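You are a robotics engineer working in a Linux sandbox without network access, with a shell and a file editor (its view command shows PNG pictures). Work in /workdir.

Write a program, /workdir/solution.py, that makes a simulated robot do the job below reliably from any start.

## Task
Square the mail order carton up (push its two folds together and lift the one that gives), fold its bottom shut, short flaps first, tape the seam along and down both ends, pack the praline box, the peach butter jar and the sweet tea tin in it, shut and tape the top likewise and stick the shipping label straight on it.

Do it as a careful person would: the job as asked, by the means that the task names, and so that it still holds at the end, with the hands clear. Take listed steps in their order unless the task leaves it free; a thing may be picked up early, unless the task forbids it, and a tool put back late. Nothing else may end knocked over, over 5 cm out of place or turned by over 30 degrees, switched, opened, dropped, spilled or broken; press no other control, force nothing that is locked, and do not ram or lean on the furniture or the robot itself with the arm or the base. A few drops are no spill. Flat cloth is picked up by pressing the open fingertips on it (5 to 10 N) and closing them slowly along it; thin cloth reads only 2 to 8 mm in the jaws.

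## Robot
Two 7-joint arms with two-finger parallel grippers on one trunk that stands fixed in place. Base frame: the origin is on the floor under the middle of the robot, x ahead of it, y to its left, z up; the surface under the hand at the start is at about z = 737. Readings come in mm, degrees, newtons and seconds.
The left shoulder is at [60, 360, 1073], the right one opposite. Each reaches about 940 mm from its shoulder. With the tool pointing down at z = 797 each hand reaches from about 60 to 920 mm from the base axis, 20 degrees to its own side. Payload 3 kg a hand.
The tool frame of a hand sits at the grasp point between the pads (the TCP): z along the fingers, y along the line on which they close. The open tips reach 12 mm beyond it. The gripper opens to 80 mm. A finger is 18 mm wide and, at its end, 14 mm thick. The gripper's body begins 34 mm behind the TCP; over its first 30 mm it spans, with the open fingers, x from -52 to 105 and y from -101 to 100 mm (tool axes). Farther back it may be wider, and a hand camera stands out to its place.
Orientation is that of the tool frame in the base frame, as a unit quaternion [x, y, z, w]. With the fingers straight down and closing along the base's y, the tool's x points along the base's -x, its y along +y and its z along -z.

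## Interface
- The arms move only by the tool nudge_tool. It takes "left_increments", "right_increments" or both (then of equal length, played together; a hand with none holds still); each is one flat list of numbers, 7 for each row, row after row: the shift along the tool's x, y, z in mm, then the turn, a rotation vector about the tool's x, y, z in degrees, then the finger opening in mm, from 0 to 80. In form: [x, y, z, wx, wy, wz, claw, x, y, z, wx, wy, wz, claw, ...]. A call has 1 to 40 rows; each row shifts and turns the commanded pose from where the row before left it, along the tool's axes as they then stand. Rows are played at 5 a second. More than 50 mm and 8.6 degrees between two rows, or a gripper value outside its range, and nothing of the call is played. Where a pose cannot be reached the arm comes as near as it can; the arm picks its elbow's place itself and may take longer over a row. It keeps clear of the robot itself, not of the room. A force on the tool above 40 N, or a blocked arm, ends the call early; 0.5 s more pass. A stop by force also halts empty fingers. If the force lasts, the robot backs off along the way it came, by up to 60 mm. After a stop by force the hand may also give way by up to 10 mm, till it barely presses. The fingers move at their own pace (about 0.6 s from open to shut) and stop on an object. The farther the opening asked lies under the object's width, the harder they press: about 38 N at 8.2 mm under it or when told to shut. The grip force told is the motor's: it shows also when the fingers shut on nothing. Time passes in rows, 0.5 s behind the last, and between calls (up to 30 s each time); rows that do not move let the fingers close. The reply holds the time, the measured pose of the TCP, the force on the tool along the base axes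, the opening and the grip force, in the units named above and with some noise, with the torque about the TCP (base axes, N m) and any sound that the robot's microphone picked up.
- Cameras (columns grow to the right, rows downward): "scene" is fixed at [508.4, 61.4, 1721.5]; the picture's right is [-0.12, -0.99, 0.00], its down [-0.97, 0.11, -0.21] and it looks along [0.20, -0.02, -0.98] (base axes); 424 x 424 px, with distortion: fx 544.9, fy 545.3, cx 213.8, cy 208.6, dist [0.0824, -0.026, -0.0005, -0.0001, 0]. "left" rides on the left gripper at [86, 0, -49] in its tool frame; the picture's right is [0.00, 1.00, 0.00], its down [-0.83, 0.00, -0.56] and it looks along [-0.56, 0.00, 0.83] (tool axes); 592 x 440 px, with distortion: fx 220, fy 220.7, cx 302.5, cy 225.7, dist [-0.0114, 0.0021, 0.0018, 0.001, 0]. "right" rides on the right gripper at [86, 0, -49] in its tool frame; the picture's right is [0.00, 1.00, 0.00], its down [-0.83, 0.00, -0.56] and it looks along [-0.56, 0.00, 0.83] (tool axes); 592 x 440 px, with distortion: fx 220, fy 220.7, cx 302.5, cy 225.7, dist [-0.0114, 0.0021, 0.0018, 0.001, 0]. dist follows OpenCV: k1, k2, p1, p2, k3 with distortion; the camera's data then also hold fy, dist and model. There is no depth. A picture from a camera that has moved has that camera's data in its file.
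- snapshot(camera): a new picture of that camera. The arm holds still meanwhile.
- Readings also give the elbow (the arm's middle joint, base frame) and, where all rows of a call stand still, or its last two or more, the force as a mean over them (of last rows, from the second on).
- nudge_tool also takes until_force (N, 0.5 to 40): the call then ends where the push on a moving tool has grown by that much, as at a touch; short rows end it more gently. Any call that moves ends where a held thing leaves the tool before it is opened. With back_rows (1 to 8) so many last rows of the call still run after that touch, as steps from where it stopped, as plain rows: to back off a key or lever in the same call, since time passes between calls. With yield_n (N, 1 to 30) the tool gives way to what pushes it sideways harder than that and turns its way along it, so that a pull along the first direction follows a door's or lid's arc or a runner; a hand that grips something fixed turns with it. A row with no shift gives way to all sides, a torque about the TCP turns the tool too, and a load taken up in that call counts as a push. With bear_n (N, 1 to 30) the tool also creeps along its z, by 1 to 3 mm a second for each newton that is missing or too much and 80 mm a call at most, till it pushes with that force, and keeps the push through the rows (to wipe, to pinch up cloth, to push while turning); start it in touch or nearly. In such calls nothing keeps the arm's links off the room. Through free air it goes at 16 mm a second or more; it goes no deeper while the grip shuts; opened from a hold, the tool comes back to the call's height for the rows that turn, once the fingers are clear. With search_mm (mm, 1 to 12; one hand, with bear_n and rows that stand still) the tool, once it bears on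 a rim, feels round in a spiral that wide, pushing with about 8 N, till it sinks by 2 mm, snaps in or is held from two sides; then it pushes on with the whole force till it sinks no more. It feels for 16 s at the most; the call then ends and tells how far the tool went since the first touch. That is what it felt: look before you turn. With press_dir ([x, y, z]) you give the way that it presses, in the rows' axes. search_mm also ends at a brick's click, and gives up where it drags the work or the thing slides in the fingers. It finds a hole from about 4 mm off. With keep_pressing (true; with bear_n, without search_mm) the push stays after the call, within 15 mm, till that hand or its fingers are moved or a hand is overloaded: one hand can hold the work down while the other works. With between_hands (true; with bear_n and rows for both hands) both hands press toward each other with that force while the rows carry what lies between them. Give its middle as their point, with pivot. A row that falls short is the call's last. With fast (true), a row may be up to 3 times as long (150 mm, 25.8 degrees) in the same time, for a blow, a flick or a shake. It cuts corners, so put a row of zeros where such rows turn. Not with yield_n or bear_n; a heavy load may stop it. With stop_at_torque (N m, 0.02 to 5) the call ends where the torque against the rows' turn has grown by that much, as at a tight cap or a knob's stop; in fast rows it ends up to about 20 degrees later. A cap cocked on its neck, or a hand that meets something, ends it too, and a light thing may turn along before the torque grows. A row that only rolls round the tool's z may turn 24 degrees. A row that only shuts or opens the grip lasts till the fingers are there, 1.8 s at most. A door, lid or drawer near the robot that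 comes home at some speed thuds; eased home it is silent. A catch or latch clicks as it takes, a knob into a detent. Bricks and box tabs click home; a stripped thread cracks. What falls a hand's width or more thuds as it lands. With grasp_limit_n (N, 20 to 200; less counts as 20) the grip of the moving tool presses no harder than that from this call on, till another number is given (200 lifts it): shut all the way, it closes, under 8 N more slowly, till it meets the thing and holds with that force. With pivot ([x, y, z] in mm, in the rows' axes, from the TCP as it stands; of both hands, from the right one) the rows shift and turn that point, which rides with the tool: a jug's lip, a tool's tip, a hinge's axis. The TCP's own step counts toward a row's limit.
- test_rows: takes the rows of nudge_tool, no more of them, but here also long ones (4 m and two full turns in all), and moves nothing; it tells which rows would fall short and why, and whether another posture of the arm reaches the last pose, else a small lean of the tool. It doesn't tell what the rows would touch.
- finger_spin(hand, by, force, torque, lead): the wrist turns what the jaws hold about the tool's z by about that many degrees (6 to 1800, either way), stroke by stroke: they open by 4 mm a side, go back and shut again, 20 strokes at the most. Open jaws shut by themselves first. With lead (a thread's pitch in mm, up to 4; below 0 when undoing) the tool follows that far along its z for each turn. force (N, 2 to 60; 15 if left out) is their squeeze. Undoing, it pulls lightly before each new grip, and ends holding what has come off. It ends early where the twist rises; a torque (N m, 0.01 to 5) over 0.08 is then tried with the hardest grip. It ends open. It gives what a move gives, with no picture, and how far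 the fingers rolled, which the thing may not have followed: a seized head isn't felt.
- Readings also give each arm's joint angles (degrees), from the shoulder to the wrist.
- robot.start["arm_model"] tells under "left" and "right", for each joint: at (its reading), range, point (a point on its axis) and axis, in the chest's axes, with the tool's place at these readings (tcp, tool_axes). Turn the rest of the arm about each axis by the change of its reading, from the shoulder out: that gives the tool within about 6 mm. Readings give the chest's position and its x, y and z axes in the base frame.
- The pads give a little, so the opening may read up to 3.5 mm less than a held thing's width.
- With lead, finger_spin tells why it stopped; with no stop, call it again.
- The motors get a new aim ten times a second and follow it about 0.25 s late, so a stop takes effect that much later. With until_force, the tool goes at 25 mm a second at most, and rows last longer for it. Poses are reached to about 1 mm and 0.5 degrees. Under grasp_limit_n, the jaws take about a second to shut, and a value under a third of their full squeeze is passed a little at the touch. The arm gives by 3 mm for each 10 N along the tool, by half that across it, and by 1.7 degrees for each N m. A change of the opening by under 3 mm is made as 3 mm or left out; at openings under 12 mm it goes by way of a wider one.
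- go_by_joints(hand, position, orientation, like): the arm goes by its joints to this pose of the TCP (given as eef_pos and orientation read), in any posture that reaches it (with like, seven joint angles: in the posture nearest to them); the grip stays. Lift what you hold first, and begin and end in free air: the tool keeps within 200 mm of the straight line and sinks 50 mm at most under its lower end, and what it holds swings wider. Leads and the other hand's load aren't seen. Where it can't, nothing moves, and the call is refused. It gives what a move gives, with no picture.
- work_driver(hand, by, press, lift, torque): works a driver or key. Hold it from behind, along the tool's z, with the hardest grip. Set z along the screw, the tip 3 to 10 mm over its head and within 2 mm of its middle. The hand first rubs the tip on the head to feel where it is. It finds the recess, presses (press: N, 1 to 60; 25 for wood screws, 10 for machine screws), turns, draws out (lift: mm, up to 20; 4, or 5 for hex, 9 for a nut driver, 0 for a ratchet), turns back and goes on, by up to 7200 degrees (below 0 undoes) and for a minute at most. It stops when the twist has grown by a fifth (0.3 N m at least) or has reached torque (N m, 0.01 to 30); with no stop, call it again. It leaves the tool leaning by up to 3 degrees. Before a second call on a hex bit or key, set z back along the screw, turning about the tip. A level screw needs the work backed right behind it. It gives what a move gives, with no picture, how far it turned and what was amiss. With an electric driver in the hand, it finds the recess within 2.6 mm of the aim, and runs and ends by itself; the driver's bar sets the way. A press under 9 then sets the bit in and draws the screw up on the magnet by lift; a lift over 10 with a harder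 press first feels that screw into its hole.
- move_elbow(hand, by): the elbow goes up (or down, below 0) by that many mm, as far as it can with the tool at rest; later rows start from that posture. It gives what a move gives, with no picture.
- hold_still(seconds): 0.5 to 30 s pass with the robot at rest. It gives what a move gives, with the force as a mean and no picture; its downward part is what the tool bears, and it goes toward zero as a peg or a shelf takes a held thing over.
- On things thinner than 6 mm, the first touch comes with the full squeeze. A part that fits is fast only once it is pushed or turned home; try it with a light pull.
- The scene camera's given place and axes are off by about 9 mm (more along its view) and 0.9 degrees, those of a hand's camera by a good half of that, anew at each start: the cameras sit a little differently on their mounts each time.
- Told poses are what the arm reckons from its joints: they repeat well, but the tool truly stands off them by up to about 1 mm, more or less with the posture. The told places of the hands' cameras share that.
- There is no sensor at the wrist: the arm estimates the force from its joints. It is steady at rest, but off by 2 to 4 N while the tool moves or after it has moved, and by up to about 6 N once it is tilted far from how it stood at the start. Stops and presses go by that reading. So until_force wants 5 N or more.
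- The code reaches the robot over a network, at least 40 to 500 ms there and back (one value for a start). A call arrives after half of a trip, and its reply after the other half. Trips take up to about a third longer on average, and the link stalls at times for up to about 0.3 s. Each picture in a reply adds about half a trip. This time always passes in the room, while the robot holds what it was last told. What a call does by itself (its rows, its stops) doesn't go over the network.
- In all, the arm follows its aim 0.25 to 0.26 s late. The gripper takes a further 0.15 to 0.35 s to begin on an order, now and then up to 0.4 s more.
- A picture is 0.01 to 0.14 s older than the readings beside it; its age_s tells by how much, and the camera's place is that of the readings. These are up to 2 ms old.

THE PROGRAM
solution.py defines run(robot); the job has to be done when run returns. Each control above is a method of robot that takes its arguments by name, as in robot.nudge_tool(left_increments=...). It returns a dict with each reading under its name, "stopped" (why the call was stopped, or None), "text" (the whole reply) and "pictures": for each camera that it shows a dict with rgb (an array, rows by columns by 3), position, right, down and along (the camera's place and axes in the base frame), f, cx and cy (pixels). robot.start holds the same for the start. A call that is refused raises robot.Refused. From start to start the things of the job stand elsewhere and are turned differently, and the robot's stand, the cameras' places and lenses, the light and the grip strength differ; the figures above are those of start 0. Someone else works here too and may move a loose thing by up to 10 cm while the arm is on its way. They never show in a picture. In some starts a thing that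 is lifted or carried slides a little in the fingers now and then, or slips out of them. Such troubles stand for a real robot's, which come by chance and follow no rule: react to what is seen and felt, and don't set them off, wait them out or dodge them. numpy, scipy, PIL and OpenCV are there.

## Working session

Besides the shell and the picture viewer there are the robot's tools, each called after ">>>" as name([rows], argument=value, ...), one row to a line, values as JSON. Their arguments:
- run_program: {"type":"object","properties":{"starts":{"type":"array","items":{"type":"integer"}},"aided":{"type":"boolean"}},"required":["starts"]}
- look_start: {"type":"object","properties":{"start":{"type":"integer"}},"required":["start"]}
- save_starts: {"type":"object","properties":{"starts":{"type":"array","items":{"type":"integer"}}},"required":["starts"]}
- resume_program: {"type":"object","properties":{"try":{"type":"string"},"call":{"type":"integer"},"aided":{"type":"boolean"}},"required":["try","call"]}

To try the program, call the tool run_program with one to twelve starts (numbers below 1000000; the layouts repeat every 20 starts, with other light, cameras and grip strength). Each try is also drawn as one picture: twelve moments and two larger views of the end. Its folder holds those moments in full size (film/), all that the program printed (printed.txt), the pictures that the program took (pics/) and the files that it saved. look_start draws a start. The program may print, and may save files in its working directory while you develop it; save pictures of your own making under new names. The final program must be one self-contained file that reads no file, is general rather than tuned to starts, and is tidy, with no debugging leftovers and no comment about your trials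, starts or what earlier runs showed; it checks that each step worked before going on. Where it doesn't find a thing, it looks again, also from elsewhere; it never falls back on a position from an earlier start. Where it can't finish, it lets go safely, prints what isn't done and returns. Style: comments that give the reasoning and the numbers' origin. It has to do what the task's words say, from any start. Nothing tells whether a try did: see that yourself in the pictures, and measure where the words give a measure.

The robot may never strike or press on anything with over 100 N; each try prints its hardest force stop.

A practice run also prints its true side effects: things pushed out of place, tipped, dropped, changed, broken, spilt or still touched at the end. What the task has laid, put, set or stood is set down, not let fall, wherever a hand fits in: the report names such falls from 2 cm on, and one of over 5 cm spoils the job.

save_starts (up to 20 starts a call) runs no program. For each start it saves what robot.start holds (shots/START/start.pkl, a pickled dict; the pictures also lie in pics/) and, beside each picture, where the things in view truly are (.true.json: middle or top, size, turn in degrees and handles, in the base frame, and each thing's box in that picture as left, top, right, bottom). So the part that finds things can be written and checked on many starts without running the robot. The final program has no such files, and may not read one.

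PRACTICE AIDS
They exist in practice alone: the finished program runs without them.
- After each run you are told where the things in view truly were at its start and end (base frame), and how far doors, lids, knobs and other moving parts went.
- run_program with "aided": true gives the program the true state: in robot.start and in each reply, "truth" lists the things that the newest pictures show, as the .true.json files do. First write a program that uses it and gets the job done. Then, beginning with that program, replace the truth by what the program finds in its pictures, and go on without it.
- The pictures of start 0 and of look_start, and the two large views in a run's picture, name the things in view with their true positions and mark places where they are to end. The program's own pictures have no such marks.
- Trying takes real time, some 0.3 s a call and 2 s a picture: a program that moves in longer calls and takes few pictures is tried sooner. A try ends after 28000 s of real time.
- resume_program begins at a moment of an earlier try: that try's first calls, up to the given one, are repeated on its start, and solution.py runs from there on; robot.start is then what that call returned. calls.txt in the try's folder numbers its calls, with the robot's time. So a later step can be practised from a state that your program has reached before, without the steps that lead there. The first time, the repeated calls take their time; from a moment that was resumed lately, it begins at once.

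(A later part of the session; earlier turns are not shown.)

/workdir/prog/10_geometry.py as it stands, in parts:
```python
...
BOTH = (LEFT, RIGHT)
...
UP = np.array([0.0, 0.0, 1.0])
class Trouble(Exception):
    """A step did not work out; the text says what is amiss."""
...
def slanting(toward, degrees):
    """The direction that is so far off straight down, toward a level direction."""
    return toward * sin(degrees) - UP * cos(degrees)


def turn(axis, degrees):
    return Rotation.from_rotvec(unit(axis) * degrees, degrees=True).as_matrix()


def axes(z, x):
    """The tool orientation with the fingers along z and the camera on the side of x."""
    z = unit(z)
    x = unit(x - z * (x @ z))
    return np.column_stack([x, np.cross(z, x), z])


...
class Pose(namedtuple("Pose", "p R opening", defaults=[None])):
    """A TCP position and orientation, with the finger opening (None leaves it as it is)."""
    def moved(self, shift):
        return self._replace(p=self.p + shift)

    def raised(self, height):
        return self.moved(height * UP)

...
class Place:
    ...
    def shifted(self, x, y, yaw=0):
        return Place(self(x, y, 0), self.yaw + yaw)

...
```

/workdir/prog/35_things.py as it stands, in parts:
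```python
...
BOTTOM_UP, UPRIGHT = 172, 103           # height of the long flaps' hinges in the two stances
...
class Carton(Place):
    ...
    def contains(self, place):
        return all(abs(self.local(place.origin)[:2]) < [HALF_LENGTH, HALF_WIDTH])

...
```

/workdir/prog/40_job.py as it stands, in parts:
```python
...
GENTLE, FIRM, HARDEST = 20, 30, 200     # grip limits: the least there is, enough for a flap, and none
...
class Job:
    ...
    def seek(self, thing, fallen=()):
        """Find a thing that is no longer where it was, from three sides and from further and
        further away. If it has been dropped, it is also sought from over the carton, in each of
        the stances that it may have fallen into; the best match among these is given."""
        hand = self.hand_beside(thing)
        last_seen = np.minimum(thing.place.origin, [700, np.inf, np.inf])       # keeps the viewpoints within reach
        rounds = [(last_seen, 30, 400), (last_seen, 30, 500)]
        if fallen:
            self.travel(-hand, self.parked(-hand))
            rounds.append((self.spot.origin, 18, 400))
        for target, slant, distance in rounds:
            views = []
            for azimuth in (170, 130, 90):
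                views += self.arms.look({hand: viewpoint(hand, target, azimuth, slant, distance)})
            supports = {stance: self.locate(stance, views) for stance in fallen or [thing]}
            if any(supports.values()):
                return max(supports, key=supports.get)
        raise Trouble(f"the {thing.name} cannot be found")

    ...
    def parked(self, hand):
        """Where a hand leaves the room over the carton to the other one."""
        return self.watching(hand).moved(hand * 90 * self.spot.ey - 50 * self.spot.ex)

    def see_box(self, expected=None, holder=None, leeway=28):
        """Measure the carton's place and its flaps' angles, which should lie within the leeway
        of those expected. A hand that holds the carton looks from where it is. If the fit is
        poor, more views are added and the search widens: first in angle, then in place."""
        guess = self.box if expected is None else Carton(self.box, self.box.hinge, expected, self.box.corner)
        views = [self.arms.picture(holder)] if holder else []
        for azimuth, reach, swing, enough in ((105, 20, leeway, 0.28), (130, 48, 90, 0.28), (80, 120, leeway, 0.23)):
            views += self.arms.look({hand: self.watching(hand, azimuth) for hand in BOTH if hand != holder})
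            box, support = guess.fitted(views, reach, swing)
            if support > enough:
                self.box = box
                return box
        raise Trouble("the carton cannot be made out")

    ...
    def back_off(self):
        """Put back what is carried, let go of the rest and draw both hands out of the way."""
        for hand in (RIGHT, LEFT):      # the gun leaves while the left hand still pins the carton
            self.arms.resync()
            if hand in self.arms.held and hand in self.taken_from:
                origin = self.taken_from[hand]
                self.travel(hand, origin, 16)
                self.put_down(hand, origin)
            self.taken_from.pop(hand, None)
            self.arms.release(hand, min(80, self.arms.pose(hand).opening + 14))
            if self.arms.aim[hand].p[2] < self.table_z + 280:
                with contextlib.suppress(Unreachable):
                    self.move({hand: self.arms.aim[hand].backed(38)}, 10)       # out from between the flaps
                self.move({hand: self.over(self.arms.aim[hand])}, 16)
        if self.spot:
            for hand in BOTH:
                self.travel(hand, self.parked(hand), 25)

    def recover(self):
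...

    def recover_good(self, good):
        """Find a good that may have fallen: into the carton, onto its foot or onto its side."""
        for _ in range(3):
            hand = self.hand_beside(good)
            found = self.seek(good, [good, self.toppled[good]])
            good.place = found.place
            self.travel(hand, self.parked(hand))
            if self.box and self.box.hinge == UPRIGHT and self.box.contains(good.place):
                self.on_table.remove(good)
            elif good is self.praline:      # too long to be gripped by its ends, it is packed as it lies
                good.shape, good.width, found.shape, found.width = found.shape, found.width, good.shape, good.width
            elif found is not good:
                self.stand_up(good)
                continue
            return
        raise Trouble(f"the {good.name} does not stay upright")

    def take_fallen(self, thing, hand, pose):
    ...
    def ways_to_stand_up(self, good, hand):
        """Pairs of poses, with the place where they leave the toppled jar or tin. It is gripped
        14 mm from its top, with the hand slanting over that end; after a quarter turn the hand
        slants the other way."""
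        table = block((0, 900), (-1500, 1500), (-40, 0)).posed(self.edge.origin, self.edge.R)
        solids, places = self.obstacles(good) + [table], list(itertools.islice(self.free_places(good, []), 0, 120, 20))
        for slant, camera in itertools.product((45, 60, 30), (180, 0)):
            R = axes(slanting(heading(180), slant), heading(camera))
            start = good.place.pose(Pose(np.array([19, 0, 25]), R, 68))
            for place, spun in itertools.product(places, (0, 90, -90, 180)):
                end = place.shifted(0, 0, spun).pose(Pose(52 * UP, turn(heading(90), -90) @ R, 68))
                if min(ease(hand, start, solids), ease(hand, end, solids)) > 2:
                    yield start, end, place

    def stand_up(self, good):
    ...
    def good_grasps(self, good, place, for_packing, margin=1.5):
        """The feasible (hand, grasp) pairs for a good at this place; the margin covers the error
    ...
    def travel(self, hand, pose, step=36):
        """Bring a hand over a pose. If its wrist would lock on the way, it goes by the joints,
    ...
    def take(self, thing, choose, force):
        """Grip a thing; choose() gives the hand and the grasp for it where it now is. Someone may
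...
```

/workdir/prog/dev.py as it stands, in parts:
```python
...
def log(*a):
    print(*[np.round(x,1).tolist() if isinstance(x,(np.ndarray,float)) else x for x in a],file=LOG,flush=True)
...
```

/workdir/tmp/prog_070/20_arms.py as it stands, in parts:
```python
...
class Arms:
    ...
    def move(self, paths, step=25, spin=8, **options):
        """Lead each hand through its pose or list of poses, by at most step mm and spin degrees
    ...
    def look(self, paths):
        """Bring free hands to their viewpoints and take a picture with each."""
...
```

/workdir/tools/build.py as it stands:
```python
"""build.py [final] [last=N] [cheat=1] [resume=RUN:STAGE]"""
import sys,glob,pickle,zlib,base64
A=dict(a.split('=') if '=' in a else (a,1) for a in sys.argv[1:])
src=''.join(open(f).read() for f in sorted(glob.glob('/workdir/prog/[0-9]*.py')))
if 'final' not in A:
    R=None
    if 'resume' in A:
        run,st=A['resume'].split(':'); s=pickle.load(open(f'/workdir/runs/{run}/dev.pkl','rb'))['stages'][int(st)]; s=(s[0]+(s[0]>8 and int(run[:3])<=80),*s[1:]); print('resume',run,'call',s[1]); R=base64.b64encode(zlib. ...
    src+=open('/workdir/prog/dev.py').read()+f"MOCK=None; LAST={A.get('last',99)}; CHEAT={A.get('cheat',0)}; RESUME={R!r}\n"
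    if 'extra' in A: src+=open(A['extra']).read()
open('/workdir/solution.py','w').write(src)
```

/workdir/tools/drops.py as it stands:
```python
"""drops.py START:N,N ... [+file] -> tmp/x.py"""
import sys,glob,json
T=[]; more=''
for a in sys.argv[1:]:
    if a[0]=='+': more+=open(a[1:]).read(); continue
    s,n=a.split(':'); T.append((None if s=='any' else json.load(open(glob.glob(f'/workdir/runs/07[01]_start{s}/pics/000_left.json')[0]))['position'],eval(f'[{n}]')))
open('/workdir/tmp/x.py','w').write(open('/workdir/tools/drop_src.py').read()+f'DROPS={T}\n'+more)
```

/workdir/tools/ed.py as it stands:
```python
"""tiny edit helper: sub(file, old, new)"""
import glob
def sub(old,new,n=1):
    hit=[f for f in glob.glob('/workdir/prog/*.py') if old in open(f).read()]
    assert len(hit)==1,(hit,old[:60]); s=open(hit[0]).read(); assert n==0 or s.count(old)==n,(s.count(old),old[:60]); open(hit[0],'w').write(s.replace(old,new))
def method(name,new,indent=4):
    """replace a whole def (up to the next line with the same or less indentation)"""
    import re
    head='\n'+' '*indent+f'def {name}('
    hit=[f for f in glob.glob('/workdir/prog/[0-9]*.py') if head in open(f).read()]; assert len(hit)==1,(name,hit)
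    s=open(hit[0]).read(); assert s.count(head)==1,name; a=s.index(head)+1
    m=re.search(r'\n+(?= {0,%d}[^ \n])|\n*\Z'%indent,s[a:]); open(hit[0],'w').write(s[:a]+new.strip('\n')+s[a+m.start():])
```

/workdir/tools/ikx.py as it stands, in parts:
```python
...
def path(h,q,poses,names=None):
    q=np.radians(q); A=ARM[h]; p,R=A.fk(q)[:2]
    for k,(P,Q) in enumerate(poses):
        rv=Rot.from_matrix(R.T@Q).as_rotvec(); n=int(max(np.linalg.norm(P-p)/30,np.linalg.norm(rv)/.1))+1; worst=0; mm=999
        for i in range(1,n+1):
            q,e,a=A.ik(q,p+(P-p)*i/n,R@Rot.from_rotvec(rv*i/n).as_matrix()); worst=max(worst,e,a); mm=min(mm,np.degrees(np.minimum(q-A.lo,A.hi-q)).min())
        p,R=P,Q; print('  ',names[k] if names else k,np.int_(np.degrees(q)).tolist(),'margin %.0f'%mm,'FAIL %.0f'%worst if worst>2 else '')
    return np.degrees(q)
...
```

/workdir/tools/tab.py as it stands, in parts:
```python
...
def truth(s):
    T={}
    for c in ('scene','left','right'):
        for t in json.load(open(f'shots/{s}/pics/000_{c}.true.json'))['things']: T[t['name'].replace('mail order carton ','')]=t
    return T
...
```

>>> run_program(starts=[200,203,205], aided=true)

```text
start 200: the program ran to its end; ended at 630 s after 389 calls; force stops 0; side effects: none; picture: runs/085_start200/film.png
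truly, at the start (base frame, mm): praline box middle [664.0, 274.0, 767.0], turned -36.0 degrees; mail order carton inside top [691.0, 16.0, 821.0], turned -108.0 degrees; peach butter jar middle [596.0, -358.0, 780.0], turned -73.0 degrees; sweet tea tin middle [669.0, 162.0, 781.0], turned 84.0 degrees; shipping label middle [783.0, 249.0, 822.0], turned -105.0 degrees; mail order carton back bottom flap middle [609.0, -105.0, 758.0], turned to 0.0 degrees (shut 90.0, open 0.0); mail order carton right bottom flap middle [604.0, -135.0, 751.0], turned to -0.0 degrees (shut 90.0, open 0.0); mail order carton back wall middle [691.0, -131.0, 758.0], turned to 178.0 degrees (shut 90.0, open 0.0); mail order carton front bottom flap middle [651.0, 28.0, 749.0], turned to 0.0 degrees (shut 90.0, open 0.0); mail order carton left bottom flap middle [664.0, 56.0, 755.0], turned to 0.0 degrees (shut 90.0, open 0.0); mail order carton back top flap middle [774.0, -157.0, 758.0], turned to 0.0 degrees (shut 90.0, open 0.0); mail order carton left wall middle [743.0, 31.0, 755.0], turned to 2.0 degrees (shut 90.0, open 0.0); mail order carton front top flap middle [816.0, -24.0, 749.0], turned to 0.0 degrees (shut 90.0, open 0.0); mail order carton left top flap middle [821.0, 6.0, 755.0], turned to 0.0 degrees (shut 90.0, open 0.0); red tape gun middle [757.0, -391.0, 776.0], turned 30.0 degrees
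truly, at the end (base frame, mm): praline box middle [663.0, 262.0, 767.0], turned -5.0 degrees; mail order carton inside top [691.0, 16.0, 821.0], turned -108.0 degrees; peach butter jar middle [649.0, -366.0, 780.0], turned -150.0 degrees; sweet tea tin middle [661.0, 428.0, 772.0], turned 162.0 degrees; shipping label middle [783.0, 249.0, 822.0], turned -105.0 degrees; mail order carton right bottom flap middle [604.0, -135.0, 751.0], turned to -0.0 degrees (shut 90.0, open 0.0); mail order carton back bottom flap middle [609.0, -105.0, 758.0], turned to 0.0 degrees (shut 90.0, open 0.0); mail order carton right wall middle [682.0, -160.0, 751.0], turned to 2.0 degrees (shut 90.0, open 0.0); mail order carton back wall middle [691.0, -131.0, 758.0], turned to 178.0 degrees (shut 90.0, open 0.0); mail order carton left bottom flap middle [664.0, 56.0, 755.0], turned to 0.0 degrees (shut 90.0, open 0.0); label feeder middle [813.0, 241.0, 785.0], turned -105.0 degrees; mail order carton front bottom flap middle [651.0, 28.0, 749.0], turned to 0.0 degrees (shut 90.0, open 0.0); mail order carton right top flap middle [761.0, -185.0, 751.0], turned to -0.0 degrees (shut 90.0, open 0.0); red tape gun middle [757.0, -391.0, 776.0], turned 30.0 degrees; mail order carton back top flap middle [774.0, -157.0, 758.0], turned to 0.0 degrees (shut 90.0, open 0.0); mail order carton left wall middle [743.0, 31.0, 755.0], turned to 2.0 degrees (shut 90.0, open 0.0)
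truly, parts that move: mail order carton back bottom flap turns from 90 (shut) to 0 (open) degrees: 0 at the start, 0 to 0 on the way, 0 at the end; mail order carton right bottom flap turns from 90 (shut) to 0 (open) degrees: -0 at the start, -0 to -0 on the way, -0 at the end; mail order carton back wall turns from 90 (shut) to 0 (open) degrees: 178 at the start, 178 to 178 on the way, 178 at the end; mail order carton front bottom flap turns from 90 (shut) to 0 (open) degrees: 0 at the start, 0 to 0 on the way, 0 at the end; mail order carton left bottom flap turns from 90 (shut) to 0 (open) degrees: 0 at the start, 0 to 0 on the way, 0 at the end; mail order carton back top flap turns from 90 (shut) to 0 (open) degrees: 0 at the start, 0 to 0 on the way, 0 at the end; mail order carton left wall turns from 90 (shut) to 0 (open) degrees: 2 at the start, 2 to 2 on the way, 2 at the end; mail order carton front top flap turns from 90 (shut) to 0 (open) degrees: 0 at the start, 0 to 0 on the way, 0 at the end

start 203: the program ran to its end; ended at 540 s after 307 calls; force stops 0; side effects: none; picture: runs/085_start203/film.png
truly, at the start (base frame, mm): mail order carton middle [730.0, 55.0, 748.0], turned -87.0 degrees; praline box middle [730.0, 305.0, 766.0], turned 59.0 degrees; mail order carton inside top [686.0, 52.0, 820.0], turned -87.0 degrees; peach butter jar middle [663.0, -269.0, 779.0], turned -77.0 degrees; sweet tea tin middle [623.0, 329.0, 780.0], turned -46.0 degrees; shipping label middle [829.0, 266.0, 821.0], turned -87.0 degrees; mail order carton back bottom flap middle [652.0, -90.0, 757.0], turned to 0.0 degrees (shut 90.0, open 0.0); mail order carton back wall middle [738.0, -85.0, 757.0], turned to 178.0 degrees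 (shut 90.0, open 0.0); red tape gun middle [805.0, -328.0, 775.0], turned 13.0 degrees; mail order carton back top flap middle [824.0, -80.0, 757.0], turned to 0.0 degrees (shut 90.0, open 0.0); mail order carton front bottom flap middle [644.0, 50.0, 748.0], turned to 0.0 degrees (shut 90.0, open 0.0); mail order carton left bottom flap middle [646.0, 80.0, 754.0], turned to 0.0 degrees (shut 90.0, open 0.0); mail order carton left wall middle [729.0, 85.0, 754.0], turned to 2.0 degrees (shut 90.0, open 0.0)
truly, at the end (base frame, mm): mail order carton middle [730.0, 55.0, 748.0], turned -87.0 degrees; praline box middle [735.0, 336.0, 766.0], turned 88.0 degrees; mail order carton inside top [686.0, 52.0, 820.0], turned -87.0 degrees; peach butter jar middle [650.0, -274.0, 779.0], turned 131.0 degrees; sweet tea tin middle [668.0, 448.0, 780.0], turned -175.0 degrees; shipping label middle [829.0, 266.0, 821.0], turned -87.0 degrees; mail order carton right bottom flap middle [657.0, -119.0, 750.0], turned to -0.0 degrees (shut 90.0, open 0.0); mail order carton back bottom flap middle [652.0, -90.0, 757.0], turned to 0.0 degrees (shut 90.0, open 0.0); mail order carton left bottom flap middle [646.0, 80.0, 754.0], turned to 0.0 degrees (shut 90.0, open 0.0); mail order carton left wall middle [729.0, 85.0, 754.0], turned to 2.0 degrees (shut 90.0, open 0.0); mail order carton front bottom flap middle [644.0, 50.0, 748.0], turned to 0.0 degrees (shut 90.0, open 0.0); mail order carton right wall middle [740.0, -115.0, 750.0], turned to 2.0 degrees (shut 90.0, open 0.0); mail order carton back wall middle [738.0, -85.0, 757.0], turned to 178.0 degrees (shut 90.0, open 0.0); label feeder middle [860.0, 267.0, 784.0], turned -87.0 degrees; red tape gun middle [805.0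, -328.0, 775.0], turned 13.0 degrees; mail order carton left top flap middle [811.0, 89.0, 754.0], turned to 0.0 degrees (shut 90.0, open 0.0)
truly, parts that move: mail order carton back bottom flap turns from 90 (shut) to 0 (open) degrees: 0 at the start, 0 to 0 on the way, 0 at the end; mail order carton back wall turns from 90 (shut) to 0 (open) degrees: 178 at the start, 178 to 178 on the way, 178 at the end; mail order carton back top flap turns from 90 (shut) to 0 (open) degrees: 0 at the start, 0 to 0 on the way, 0 at the end; mail order carton front bottom flap turns from 90 (shut) to 0 (open) degrees: 0 at the start, 0 to 0 on the way, 0 at the end; mail order carton left bottom flap turns from 90 (shut) to 0 (open) degrees: 0 at the start, 0 to 0 on the way, 0 at the end; mail order carton left wall turns from 90 (shut) to 0 (open) degrees: 2 at the start, 2 to 2 on the way, 2 at the end; mail order carton left top flap turns from 90 (shut) to 0 (open) degrees: 0 at the start, 0 to 0 on the way, 0 at the end; mail order carton front top flap turns from 90 (shut) to 0 (open) degrees: 0 at the start, 0 to 0 on the way, 0 at the end

start 205: the program ran to its end; ended at 500 s after 298 calls; force stops 0; side effects: mo pralines was dropped, not set down; praline box was let fall 8 cm into its place; picture: runs/085_start205/film.png
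truly, at the start (base frame, mm): mail order carton middle [658.0, 35.0, 750.0], turned -88.0 degrees; praline box middle [711.0, 241.0, 768.0], turned -26.0 degrees; mail order carton inside top [614.0, 33.0, 822.0], turned -88.0 degrees; peach butter jar middle [675.0, -259.0, 781.0], turned -88.0 degrees; sweet tea tin middle [605.0, 257.0, 782.0], turned 162.0 degrees; shipping label middle [815.0, 241.0, 823.0], turned -84.0 degrees; mail order carton back bottom flap middle [578.0, -108.0, 759.0], turned to 0.0 degrees (shut 90.0, open 0.0); mail order carton back wall middle [664.0, -105.0, 759.0], turned to 178.0 degrees (shut 90.0, open 0.0); mail order carton front bottom flap middle [572.0, 32.0, 750.0], turned to 0.0 degrees (shut 90.0, open 0.0); mail order carton back top flap middle [750.0, -101.0, 759.0], turned to 0.0 degrees (shut 90.0, open 0.0); mail order carton left bottom flap middle [574.0, 62.0, 756.0], turned to 0.0 degrees (shut 90.0, open 0.0); red tape gun middle [730.0, -347.0, 777.0], turned 14.0 degrees; mail order carton left wall middle [657.0, 65.0, 756.0], turned to 2.0 degrees (shut 90.0, open 0.0); mail order carton front top flap middle [744.0, 39.0, 750.0], turned to 0.0 degrees (shut 90.0, open 0.0); mail order carton left top flap middle [739.0, 69.0, 756.0], turned to 0.0 degrees (shut 90.0, open 0.0)
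truly, at the end (base frame, mm): mail order carton middle [658.0, 35.0, 750.0], turned -88.0 degrees; praline box middle [653.0, 284.0, 768.0], turned 149.0 degrees; mail order carton inside top [614.0, 33.0, 822.0], turned -88.0 degrees; peach butter jar middle [642.0, -265.0, 774.0], turned -165.0 degrees; sweet tea tin middle [631.0, 451.0, 773.0], turned -145.0 degrees; shipping label middle [815.0, 241.0, 823.0], turned -84.0 degrees; mail order carton right bottom flap middle [583.0, -138.0, 752.0], turned to -0.0 degrees (shut 90.0, open 0.0); mail order carton back bottom flap middle [578.0, -108.0, 759.0], turned to 0.0 degrees (shut 90.0, open 0.0); mail order carton right wall middle [665.0, -135.0, 752.0], turned to 2.0 degrees (shut 90.0, open 0.0); mail order carton back wall middle [664.0, -105.0, 759.0], turned to 178.0 degrees (shut 90.0, open 0.0); mail order carton left bottom flap middle [574.0, 62.0, 756.0], turned to 0.0 degrees (shut 90.0, open 0.0); red tape gun middle [730.0, -347.0, 777.0], turned 14.0 degrees; mail order carton left wall middle [657.0, 65.0, 756.0], turned to 2.0 degrees (shut 90.0, open 0.0); mail order carton front bottom flap middle [572.0, 32.0, 750.0], turned to 0.0 degrees (shut 90.0, open 0.0); mail order carton right top flap middle [747.0, -131.0, 752.0], turned to -0.0 degrees (shut 90.0, open 0.0); mail order carton back top flap middle [750.0, -101.0, 759.0], turned to 0.0 degrees (shut 90.0, open 0.0)
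truly, parts that move: mail order carton back bottom flap turns from 90 (shut) to 0 (open) degrees: 0 at the start, 0 to 0 on the way, 0 at the end; mail order carton back wall turns from 90 (shut) to 0 (open) degrees: 178 at the start, 178 to 178 on the way, 178 at the end; mail order carton front bottom flap turns from 90 (shut) to 0 (open) degrees: 0 at the start, 0 to 0 on the way, 0 at the end; mail order carton back top flap turns from 90 (shut) to 0 (open) degrees: 0 at the start, 0 to 0 on the way, 0 at the end; mail order carton left bottom flap turns from 90 (shut) to 0 (open) degrees: 0 at the start, 0 to 0 on the way, 0 at the end; mail order carton left wall turns from 90 (shut) to 0 (open) degrees: 2 at the start, 2 to 2 on the way, 2 at the end; mail order carton front top flap turns from 90 (shut) to 0 (open) degrees: 0 at the start, 0 to 0 on the way, 0 at the end; mail order carton left top flap turns from 90 (shut) to 0 (open) degrees: 0 at the start, 0 to 0 on the way, 0 at the end
```

```bash
cd /workdir && for s in 200 203 205; do echo "--- $s"; grep -E "^== |FIT (shape|tin|jar|pral)" runs/085_start$s/log.txt | sed -n '/practise/,$p' | sed -E 's/FIT ([a-z]+) \[[0-9, ]+\]/\1/; s/ [0-9.]+s$//; s/err\[.*tilt/t/' | cut -c1-200 ; done
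```

```text
--- 200
== STAGE 2 practise call 80
  tin [699.7, 350.7, 747.4] 83.3 s0.67 t0
  tin [699.3, 350.2, 747.4] 82.9 s0.62 t0
== DROPPED sweet tea tin {'centre': [654.0, 371.0, 772.0], 'yaw': -46.0, 'tilt': 89}
  tin [647.8, 377.9, 747.4] 44.7 s0.26 t89
  shape [653.7, 369.8, 747.4] 44.1 s0.60 
  tin [659.2, 369.1, 747.4] 44.0 s0.57 t0
  shape [664.1, 361.1, 747.4] 41.8 s0.26 
== RECOVERED {'centre': [659.0, 370.0, 781.0], 'yaw': -46.0, 'tilt': 0} 47
  jar [584.3, -423.0, 747.4] -5.6 s0.75 t0
  jar [584.6, -423.1, 747.4] 3.7 s0.63 t0
== DROPPED peach butter jar {'centre': [641.0, -364.0, 773.0], 'yaw': -115.0, 'tilt': 97}
  jar [640.7, -381.7, 747.4] 1.1 s0.29 t97
  shape [640.4, -362.7, 747.4] 150.9 s0.34 
  jar [634.1, -364.9, 747.4] -1.0 s0.73 t0
  shape [637.8, -354.2, 747.4] 98.2 s0.21 
== RECOVERED {'centre': [635.0, -366.0, 780.0], 'yaw': 106.0, 'tilt': 0} 47
  praline [663.4, 262.6, 747.4] 174.2 s0.76 t0
  praline [663.0, 262.4, 747.4] 174.3 s0.73 t0
== TROUBLE Refused('it found no way there; nothing moved') ['practise', 'travel', 'go_by_joints', 'call', 'f', 'call', '_answer'] {'centre': [662.0, 262.0, 1045.0], 'yaw': -5.0, 'tilt': 0}
  tin [660.0, 370.4, 747.4] 45.2 s0.62 t0
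  tin [660.1, 369.5, 747.4] 43.9 s0.70 t0
== DROPPED sweet tea tin {'centre': [725.0, 393.0, 772.0], 'yaw': 89.0, 'tilt': 89}
  tin [725.0, 401.9, 747.4] -0.2 s0.38 t89
  shape [725.4, 392.3, 747.4] 88.8 s0.62 
  tin [720.0, 392.0, 747.4] 84.6 s0.57 t0
  shape [722.5, 392.0, 747.4] 177.6 s0.27 
== RECOVERED {'centre': [719.0, 392.0, 781.0], 'yaw': -6.0, 'tilt': 0} 47
  jar [635.2, -365.6, 747.4] 0.4 s0.74 t0
  jar [635.1, -365.4, 747.4] 157.6 s0.68 t0
== DROPPED peach butter jar {'centre': [643.0, -367.0, 773.0], 'yaw': -176.0, 'tilt': 93}
  jar [632.1, -378.5, 747.4] 2.6 s0.24 t93
  shape [642.0, -365.9, 747.4] 127.1 s0.35 
  jar [649.2, -365.2, 747.4] 1.3 s0.76 t0
  shape [651.0, -353.7, 747.4] 93.8 s0.24 
== RECOVERED {'centre': [650.0, -366.0, 780.0], 'yaw': -150.0, 'tilt': 0} 47
  tin [719.4, 392.9, 747.4] 84.0 s0.64 t0
  tin [719.7, 392.6, 747.4] 84.1 s0.67 t0
== DROPPED sweet tea tin {'centre': [661.0, 428.0, 772.0], 'yaw': 162.0, 'tilt': 89}
== TROUBLE Unreachable('the left hand cannot get there') ['practise', 'recover_good', 'seek', 'look', 'move'] {'centre': [661.0, 428.0, 772.0], 'yaw': 162.0, 'tilt': 89}
  jar [648.7, -365.0, 747.4] 127.6 s0.68 t0
  jar [648.7, -364.8, 747.4] 126.9 s0.62 t0
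== TROUBLE Unreachable('the right hand cannot get there') ['practise', 'move'] {'centre': [645.0, -322.0, 871.0], 'yaw': 95.0, 'tilt': 48}
== FAILED KeyboardInterrupt() ['attempt:2288', 'g:2422', 'practise:2463']
--- 203
== STAGE 2 practise call 60
== NO PUSH sweet tea tin
  jar [649.4, -440.8, 746.2] 1.3 s0.68 t0
  jar [649.3, -440.4, 746.2] 5.3 s0.72 t0
== DROPPED peach butter jar {'centre': [613.0, -274.0, 772.0], 'yaw': 33.0, 'tilt': 97}
  jar [605.2, -283.9, 746.2] 4.2 s0.24 t97
  shape [613.0, -273.2, 746.2] 125.6 s0.38 
== TROUBLE Unreachable('the right hand cannot get there') ['practise', 'recover_good', 'seek', 'look', 'move'] {'centre': [650.0, -274.0, 779.0], 'yaw': 131.0, 'tilt': 0}
  praline [734.4, 336.4, 746.2] 88.0 s0.80 t0
  praline [734.2, 336.7, 746.2] 87.9 s0.72 t0
== TROUBLE Refused('it found no way there; nothing moved') ['practise', 'travel', 'go_by_joints', 'call', 'f', 'call', '_answer'] {'centre': [734.0, 338.0, 1044.0], 'yaw': 88.0, 'tilt': 0}
  tin [625.4, 329.2, 746.2] 45.3 s0.57 t0
  tin [624.2, 329.0, 746.2] 43.0 s0.72 t0
== DROPPED sweet tea tin {'centre': [688.0, 435.0, 772.0], 'yaw': 108.0, 'tilt': 89}
  tin [684.3, 443.8, 746.2] 16.5 s0.41 t89
  shape [688.9, 434.6, 746.2] 108.2 s0.64 
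  tin [682.2, 430.5, 746.2] 17.2 s0.57 t0
  shape [685.5, 420.5, 746.2] 107.4 s0.33 
== RECOVERED {'centre': [681.0, 431.0, 780.0], 'yaw': -162.0, 'tilt': 0} 47
  tin [681.5, 430.0, 746.2] 16.9 s0.64 t0
  tin [682.2, 430.2, 746.2] 107.6 s0.73 t0
== DROPPED sweet tea tin {'centre': [802.0, 436.0, 772.0], 'yaw': -127.0, 'tilt': 89}
  tin [795.5, 439.9, 746.2] 52.3 s0.42 t89
  shape [802.7, 434.9, 746.2] 142.9 s0.65 
  tin [682.8, 434.1, 746.2] 53.2 s0.57 t0
  shape [690.4, 427.7, 746.2] 144.0 s0.38 
== RECOVERED {'centre': [681.0, 434.0, 780.0], 'yaw': -38.0, 'tilt': 0} 47
  tin [682.4, 434.3, 746.2] 142.4 s0.72 t0
  tin [682.6, 434.7, 746.2] 52.6 s0.70 t0
== DROPPED sweet tea tin {'centre': [830.0, 430.0, 772.0], 'yaw': -175.0, 'tilt': 89}
  tin [821.4, 438.1, 746.2] 6.1 s0.30 t89
  shape [830.9, 429.2, 746.2] 95.2 s0.63 
  tin [668.6, 447.9, 746.2] 3.7 s0.58 t0
  shape [869.2, 575.9, 746.2] 273.7 s0.23 
== RECOVERED {'centre': [668.0, 448.0, 780.0], 'yaw': -175.0, 'tilt': 0} 47
== FAILED KeyboardInterrupt() ['attempt:2288', 'g:2422', 'practise:2463']
--- 205
== STAGE 2 practise call 80
  tin [609.9, 282.4, 748.4] 74.3 s0.55 t0
  tin [609.7, 281.7, 748.4] 72.7 s0.67 t0
== DROPPED sweet tea tin {'centre': [603.0, 477.0, 773.0], 'yaw': -116.0, 'tilt': 89}
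  tin [604.1, 486.4, 748.4] 61.5 s0.33 t89
  shape [604.0, 475.7, 748.4] 243.7 s0.58 
  tin [605.3, 476.5, 748.4] 64.7 s0.55 t0
  shape [615.2, 472.4, 748.4] 153.5 s0.32 
== RECOVERED {'centre': [605.0, 478.0, 782.0], 'yaw': -116.0, 'tilt': 0} 47
  jar [621.0, -468.8, 748.4] 4.3 s0.67 t0
  jar [620.8, -468.5, 748.4] 7.7 s0.68 t0
== DROPPED peach butter jar {'centre': [610.0, -243.0, 774.0], 'yaw': -144.0, 'tilt': 93}
  jar [597.8, -258.3, 748.4] -0.8 s0.26 t93
  shape [611.5, -241.0, 748.4] 92.0 s0.39 
  jar [616.4, -243.8, 748.4] 2.5 s0.74 t0
  shape [618.0, -233.6, 748.4] 93.6 s0.24 
== RECOVERED {'centre': [616.0, -244.0, 781.0], 'yaw': -170.0, 'tilt': 0} 47
  praline [667.4, 342.8, 748.4] 154.0 s0.72 t0
  praline [668.7, 343.0, 748.4] 154.4 s0.48 t0
== DROPPED praline box {'centre': [653.0, 284.0, 768.0], 'yaw': 149.0, 'tilt': 0}
== TROUBLE Unreachable('the left hand cannot get there') ['practise', 'recover_good', 'seek', 'look', 'move'] {'centre': [653.0, 284.0, 768.0], 'yaw': 149.0, 'tilt': 0}
  tin [606.2, 477.2, 748.4] 244.5 s0.54 t0
  tin [605.3, 477.1, 748.4] 243.1 s0.64 t0
== DROPPED sweet tea tin {'centre': [631.0, 451.0, 773.0], 'yaw': -145.0, 'tilt': 89}
  tin [625.5, 457.3, 748.4] 34.4 s0.41 t89
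  shape [630.9, 449.2, 748.4] 304.0 s0.58 
== TROUBLE Trouble('the sweet tea tin cannot be stood up where it lies') ['practise', 'recover_good', 'stand_up'] {'centre': [631.0, 451.0, 773.0], 'yaw': -145.0, 'tilt': 89}
  jar [615.7, -244.3, 748.4] 91.3 s0.68 t0
  jar [615.8, -244.3, 748.4] 96.5 s0.62 t0
== DROPPED peach butter jar {'centre': [642.0, -265.0, 774.0], 'yaw': -165.0, 'tilt': 97}
  jar [633.8, -275.9, 748.4] 1.0 s0.21 t97
  shape [641.3, -266.8, 748.4] 294.4 s0.30 
== TROUBLE Trouble('the peach butter jar cannot be stood up where it lies') ['practise', 'recover_good', 'stand_up'] {'centre': [642.0, -265.0, 774.0], 'yaw': -165.0, 'tilt': 97}
== FAILED KeyboardInterrupt() ['attempt:2288', 'g:2422', 'practise:2463']
```

```bash
cd /workdir && export OMP_NUM_THREADS=1 && python - <<'E'
import sys
sys.path.insert(0,'tools')
from ed import *
sub('''            self.travel(-hand, self.parked(-hand))
            rounds.append''','''            self.park()
            rounds.append''')
sub('''        if self.spot:
            for hand in BOTH:
                self.travel(hand, self.parked(hand), 25)
''','''        if self.spot:
            self.park()
''')
sub('''    def see_box(self, expected''','''    def park(self):
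        for hand in BOTH:
            self.travel(hand, self.parked(hand), 25)

    def see_box(self, expected''')
sub("itertools.product((45, 60, 30), (180, 0))","itertools.product((45, 60, 30, 15), (180, 0))")
method('recover_good','''
    def recover_good(self, good):
        """Find a good that may have fallen: into the carton, onto its foot or onto its side."""
        for _ in range(3):
            found = self.seek(good, [good, self.toppled[good]])
            good.place = found.place
            self.park()
            if self.box and self.box.hinge == UPRIGHT and self.box.contains(good.place):
                self.on_table.remove(good)
            elif good is self.praline:      # too long to be gripped by its ends, it is packed as it lies
                good.shape, good.width, found.shape, found.width = found.shape, found.width, good.shape, good.width
            elif found is not good:
                self.stand_up(good)
                continue
            return
        raise Trouble(f"the {good.name} does not stay upright")
''')
E
cat > tmp/h3.py <<'E'
def practise(self):
    spy=self.arms.robot; rng=np.random.default_rng(int(self.spot.origin[0]*1000)+spy.n); good=self.jar
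    T=lambda good:next(({k:v[k] for k in('centre','tilt')} for n,v in spy.truth.items() if good.name in n),None)
    for tilt,v in ((0,25),(0,25),(0,12),(0,25),(0,25),(3,12),(3,25),(3,25)):
        hand,grasp=self.take(good,lambda:self.good_grasps(good,good.place,True)[0],GENTLE)
        R=axes(slanting(-self.spot.ex,tilt),-self.spot.ey); a=Pose(self.spot(-10,-330,222),R,0); b=Pose(self.spot(-10,-255,222),turn(UP,12)@R,0); c=Pose(self.spot(-10,-180,222),turn(UP,24)@R,54)
        self.move({hand:[self.arms.aim[hand].raised(160),a]}); self.taken_from.clear(); self.arms.held.clear(); self.move({hand:[b,c]} if v==25 else {hand:[b.moved(-30*self.spot.ey),c.moved(-30*self.spot.ey)]},v); self.arms.look({hand:[]}); good.place=self.spot.shifted(-10,-240)
        log('== DROPPED',tilt,v,T(good))
        self.recover_good(good); log('== RECOVERED',T(good))
    raise KeyboardInterrupt
def p2(self):
    self.spot=self.spot.shifted(0,-70)
    try: practise(self)
    except Exception as e: log('== TROUBLE',repr(e)); raise KeyboardInterrupt
STEPS=STEPS[:2]+(('practise',p2),)
E
python tools/build.py extra=tmp/h3.py
```

```text
(no output)
```

>>> run_program(starts=[203,212], aided=true)

```text
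start 203: the program ran to its end; ended at 278 s after 186 calls; force stops 0; side effects: mo jar was dropped, not set down; peach butter jar was let fall 16 cm into its place; picture: runs/086_start203/film.png
truly, at the start (base frame, mm): mail order carton middle [730.0, 55.0, 748.0], turned -87.0 degrees; praline box middle [730.0, 305.0, 766.0], turned 59.0 degrees; mail order carton inside top [686.0, 52.0, 820.0], turned -87.0 degrees; peach butter jar middle [663.0, -269.0, 779.0], turned -77.0 degrees; sweet tea tin middle [623.0, 329.0, 780.0], turned -46.0 degrees; shipping label middle [829.0, 266.0, 821.0], turned -87.0 degrees; mail order carton back bottom flap middle [652.0, -90.0, 757.0], turned to 0.0 degrees (shut 90.0, open 0.0); mail order carton back wall middle [738.0, -85.0, 757.0], turned to 178.0 degrees (shut 90.0, open 0.0); red tape gun middle [805.0, -328.0, 775.0], turned 13.0 degrees; mail order carton back top flap middle [824.0, -80.0, 757.0], turned to 0.0 degrees (shut 90.0, open 0.0); mail order carton front bottom flap middle [644.0, 50.0, 748.0], turned to 0.0 degrees (shut 90.0, open 0.0); mail order carton left bottom flap middle [646.0, 80.0, 754.0], turned to 0.0 degrees (shut 90.0, open 0.0); mail order carton left wall middle [729.0, 85.0, 754.0], turned to 2.0 degrees (shut 90.0, open 0.0)
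truly, at the end (base frame, mm): mail order carton middle [730.0, 55.0, 748.0], turned -87.0 degrees; praline box middle [736.0, 369.0, 766.0], turned 63.0 degrees; mail order carton inside top [686.0, 52.0, 820.0], turned -87.0 degrees; peach butter jar middle [702.0, -308.0, 772.0], turned 75.0 degrees; sweet tea tin middle [623.0, 329.0, 780.0], turned -46.0 degrees; shipping label middle [829.0, 266.0, 821.0], turned -87.0 degrees; mail order carton left bottom flap middle [646.0, 80.0, 754.0], turned to 0.0 degrees (shut 90.0, open 0.0); mail order carton front bottom flap middle [644.0, 50.0, 748.0], turned to 0.0 degrees (shut 90.0, open 0.0); mail order carton left wall middle [729.0, 85.0, 754.0], turned to 2.0 degrees (shut 90.0, open 0.0); mail order carton right bottom flap middle [657.0, -119.0, 750.0], turned to -0.0 degrees (shut 90.0, open 0.0); mail order carton back bottom flap middle [652.0, -90.0, 757.0], turned to 0.0 degrees (shut 90.0, open 0.0); red tape gun middle [805.0, -328.0, 775.0], turned 13.0 degrees; mail order carton left top flap middle [811.0, 89.0, 754.0], turned to 0.0 degrees (shut 90.0, open 0.0); mail order carton front top flap middle [816.0, 60.0, 748.0], turned to 0.0 degrees (shut 90.0, open 0.0); mail order carton right wall middle [740.0, -115.0, 750.0], turned to 2.0 degrees (shut 90.0, open 0.0); label feeder middle [860.0, 267.0, 784.0], turned -87.0 degrees
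truly, parts that move: mail order carton back bottom flap turns from 90 (shut) to 0 (open) degrees: 0 at the start, 0 to 0 on the way, 0 at the end; mail order carton back wall turns from 90 (shut) to 0 (open) degrees: 178 at the start, 178 to 178 on the way, 178 at the end; mail order carton back top flap turns from 90 (shut) to 0 (open) degrees: 0 at the start, 0 to 0 on the way, 0 at the end; mail order carton front bottom flap turns from 90 (shut) to 0 (open) degrees: 0 at the start, 0 to 0 on the way, 0 at the end; mail order carton left bottom flap turns from 90 (shut) to 0 (open) degrees: 0 at the start, 0 to 0 on the way, 0 at the end; mail order carton left wall turns from 90 (shut) to 0 (open) degrees: 2 at the start, 2 to 2 on the way, 2 at the end; mail order carton left top flap turns from 90 (shut) to 0 (open) degrees: 0 at the start, 0 to 0 on the way, 0 at the end; mail order carton front top flap turns from 90 (shut) to 0 (open) degrees: 0 at the start, 0 to 0 on the way, 0 at the end
Trying to make room for the carton: it has slipped out of the left hand.

start 212: the program ran to its end; ended at 167 s after 103 calls; force stops 0; side effects: mo jar is still touched; picture: runs/086_start212/film.png
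truly, at the start (base frame, mm): mail order carton middle [716.0, -35.0, 733.0], turned -86.0 degrees; praline box middle [690.0, 268.0, 751.0], turned 178.0 degrees; mail order carton inside top [671.0, -38.0, 805.0], turned -86.0 degrees; peach butter jar middle [651.0, -360.0, 764.0], turned -76.0 degrees; sweet tea tin middle [652.0, 172.0, 765.0], turned -172.0 degrees; shipping label middle [812.0, 177.0, 806.0], turned -86.0 degrees; mail order carton back bottom flap middle [638.0, -180.0, 742.0], turned to 0.0 degrees (shut 90.0, open 0.0); mail order carton back wall middle [725.0, -174.0, 742.0], turned to 178.0 degrees (shut 90.0, open 0.0); mail order carton front bottom flap middle [629.0, -40.0, 733.0], turned to 0.0 degrees (shut 90.0, open 0.0); mail order carton left bottom flap middle [631.0, -10.0, 739.0], turned to 0.0 degrees (shut 90.0, open 0.0); mail order carton back top flap middle [811.0, -169.0, 742.0], turned to 0.0 degrees (shut 90.0, open 0.0); mail order carton left wall middle [714.0, -5.0, 739.0], turned to 2.0 degrees (shut 90.0, open 0.0); mail order carton front top flap middle [802.0, -29.0, 733.0], turned to 0.0 degrees (shut 90.0, open 0.0); mail order carton left top flap middle [796.0, 1.0, 739.0], turned to 0.0 degrees (shut 90.0, open 0.0); red tape gun middle [794.0, -417.0, 760.0], turned 14.0 degrees; label feeder middle [843.0, 179.0, 769.0], turned -86.0 degrees
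truly, at the end (base frame, mm): mail order carton middle [716.0, -35.0, 733.0], turned -86.0 degrees; praline box middle [738.0, 337.0, 751.0], turned -177.0 degrees; mail order carton inside top [671.0, -38.0, 805.0], turned -86.0 degrees; peach butter jar middle [659.0, -488.0, 924.0], turned -160.0 degrees; sweet tea tin middle [595.0, 221.0, 765.0], turned -172.0 degrees; shipping label middle [812.0, 177.0, 806.0], turned -86.0 degrees; red tape gun middle [794.0, -417.0, 760.0], turned 14.0 degrees; mail order carton right bottom flap middle [644.0, -210.0, 736.0], turned to -0.0 degrees (shut 90.0, open 0.0); mail order carton right wall middle [726.0, -205.0, 736.0], turned to 2.0 degrees (shut 90.0, open 0.0); mail order carton back bottom flap middle [638.0, -180.0, 742.0], turned to 0.0 degrees (shut 90.0, open 0.0); mail order carton left bottom flap middle [631.0, -10.0, 739.0], turned to 0.0 degrees (shut 90.0, open 0.0); mail order carton back wall middle [725.0, -174.0, 742.0], turned to 178.0 degrees (shut 90.0, open 0.0); mail order carton left wall middle [714.0, -5.0, 739.0], turned to 2.0 degrees (shut 90.0, open 0.0); mail order carton front bottom flap middle [629.0, -40.0, 733.0], turned to 0.0 degrees (shut 90.0, open 0.0); label feeder middle [843.0, 179.0, 769.0], turned -86.0 degrees; faucet bonnet middle [722.0, -836.0, 756.0], turned -86.0 degrees
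truly, parts that move: mail order carton back bottom flap turns from 90 (shut) to 0 (open) degrees: 0 at the start, 0 to 0 on the way, 0 at the end; mail order carton back wall turns from 90 (shut) to 0 (open) degrees: 178 at the start, 178 to 178 on the way, 178 at the end; mail order carton front bottom flap turns from 90 (shut) to 0 (open) degrees: 0 at the start, 0 to 0 on the way, 0 at the end; mail order carton left bottom flap turns from 90 (shut) to 0 (open) degrees: 0 at the start, 0 to 0 on the way, 0 at the end; mail order carton back top flap turns from 90 (shut) to 0 (open) degrees: 0 at the start, 0 to 0 on the way, 0 at the end; mail order carton left wall turns from 90 (shut) to 0 (open) degrees: 2 at the start, 2 to 2 on the way, 2 at the end; mail order carton front top flap turns from 90 (shut) to 0 (open) degrees: 0 at the start, 0 to 0 on the way, 0 at the end; mail order carton left top flap turns from 90 (shut) to 0 (open) degrees: 0 at the start, 0 to 0 on the way, 0 at the end
```

```bash
cd /workdir && for s in 203 212; do echo "--- $s"; grep -E "^== " runs/086_start$s/log.txt | sed -n '/p2/,$p' | cut -c1-200 ; done
```

```text
--- 203
== STAGE 2 p2 call 155
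== DROPPED 0 25 {'centre': [702.0, -308.0, 772.0], 'tilt': 97}
== TROUBLE Trouble('the peach butter jar cannot be stood up where it lies')
== FAILED KeyboardInterrupt() ['attempt:2290', 'g:2424', 'p2:2459']
--- 212
== STAGE 2 p2 call 92
== TROUBLE Unreachable('the right hand cannot get there')
== FAILED KeyboardInterrupt() ['attempt:2290', 'g:2424', 'p2:2459']
```

```bash
cd /workdir && export OMP_NUM_THREADS=1 && for r in 084_start204 086_start203; do grep -B2 -A1 -m1 "== TROUBLE" runs/$r/log.txt | cut -c1-60,130-330; done; python tools/drops.py 201:9,16 203:12,20 206:14,7 212:18,11 217:22,13 && python tools/build.py extra=tmp/x.py
```

```text
#31 take:1366 nu t60 l[0,0,0]F[0,0,1]w51 r[0,0,0]F[3,-1,0]w8
#32 set_aside:1529 nu t61 l[-55,-180,76]F[1,0,-1]w45 r[0,0,0: 'stopped in row 5 (left hand): the held thing left the tool; the commanded pose is now the measured one'}
== TROUBLE Trouble('it has slipped out of the left hand') ['ll:297']
#33 back_off:1220 nu t63 l[0,0,0]F[1,0,-1]w4 r[0,0,0]F[3,-1,
#51 close_on:1380 nu t86 l[-1,0,0]F[-1,1,2]w49 r[1,0,1]F[0,-
#52 set_aside:1541 nu t88 l[-13,-30,70]F[0,0,2]w32 r[1,0,1]F 'stopped in row 5 (left hand): the held thing left the tool; the commanded pose is now the measured one'}
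== TROUBLE Trouble('it has slipped out of the left hand') ['ll:297']
#53 back_off:1224 nu t89 l[0,0,0]F[0,2,2]w0 r[0,0,0]F[0,-1,0
```

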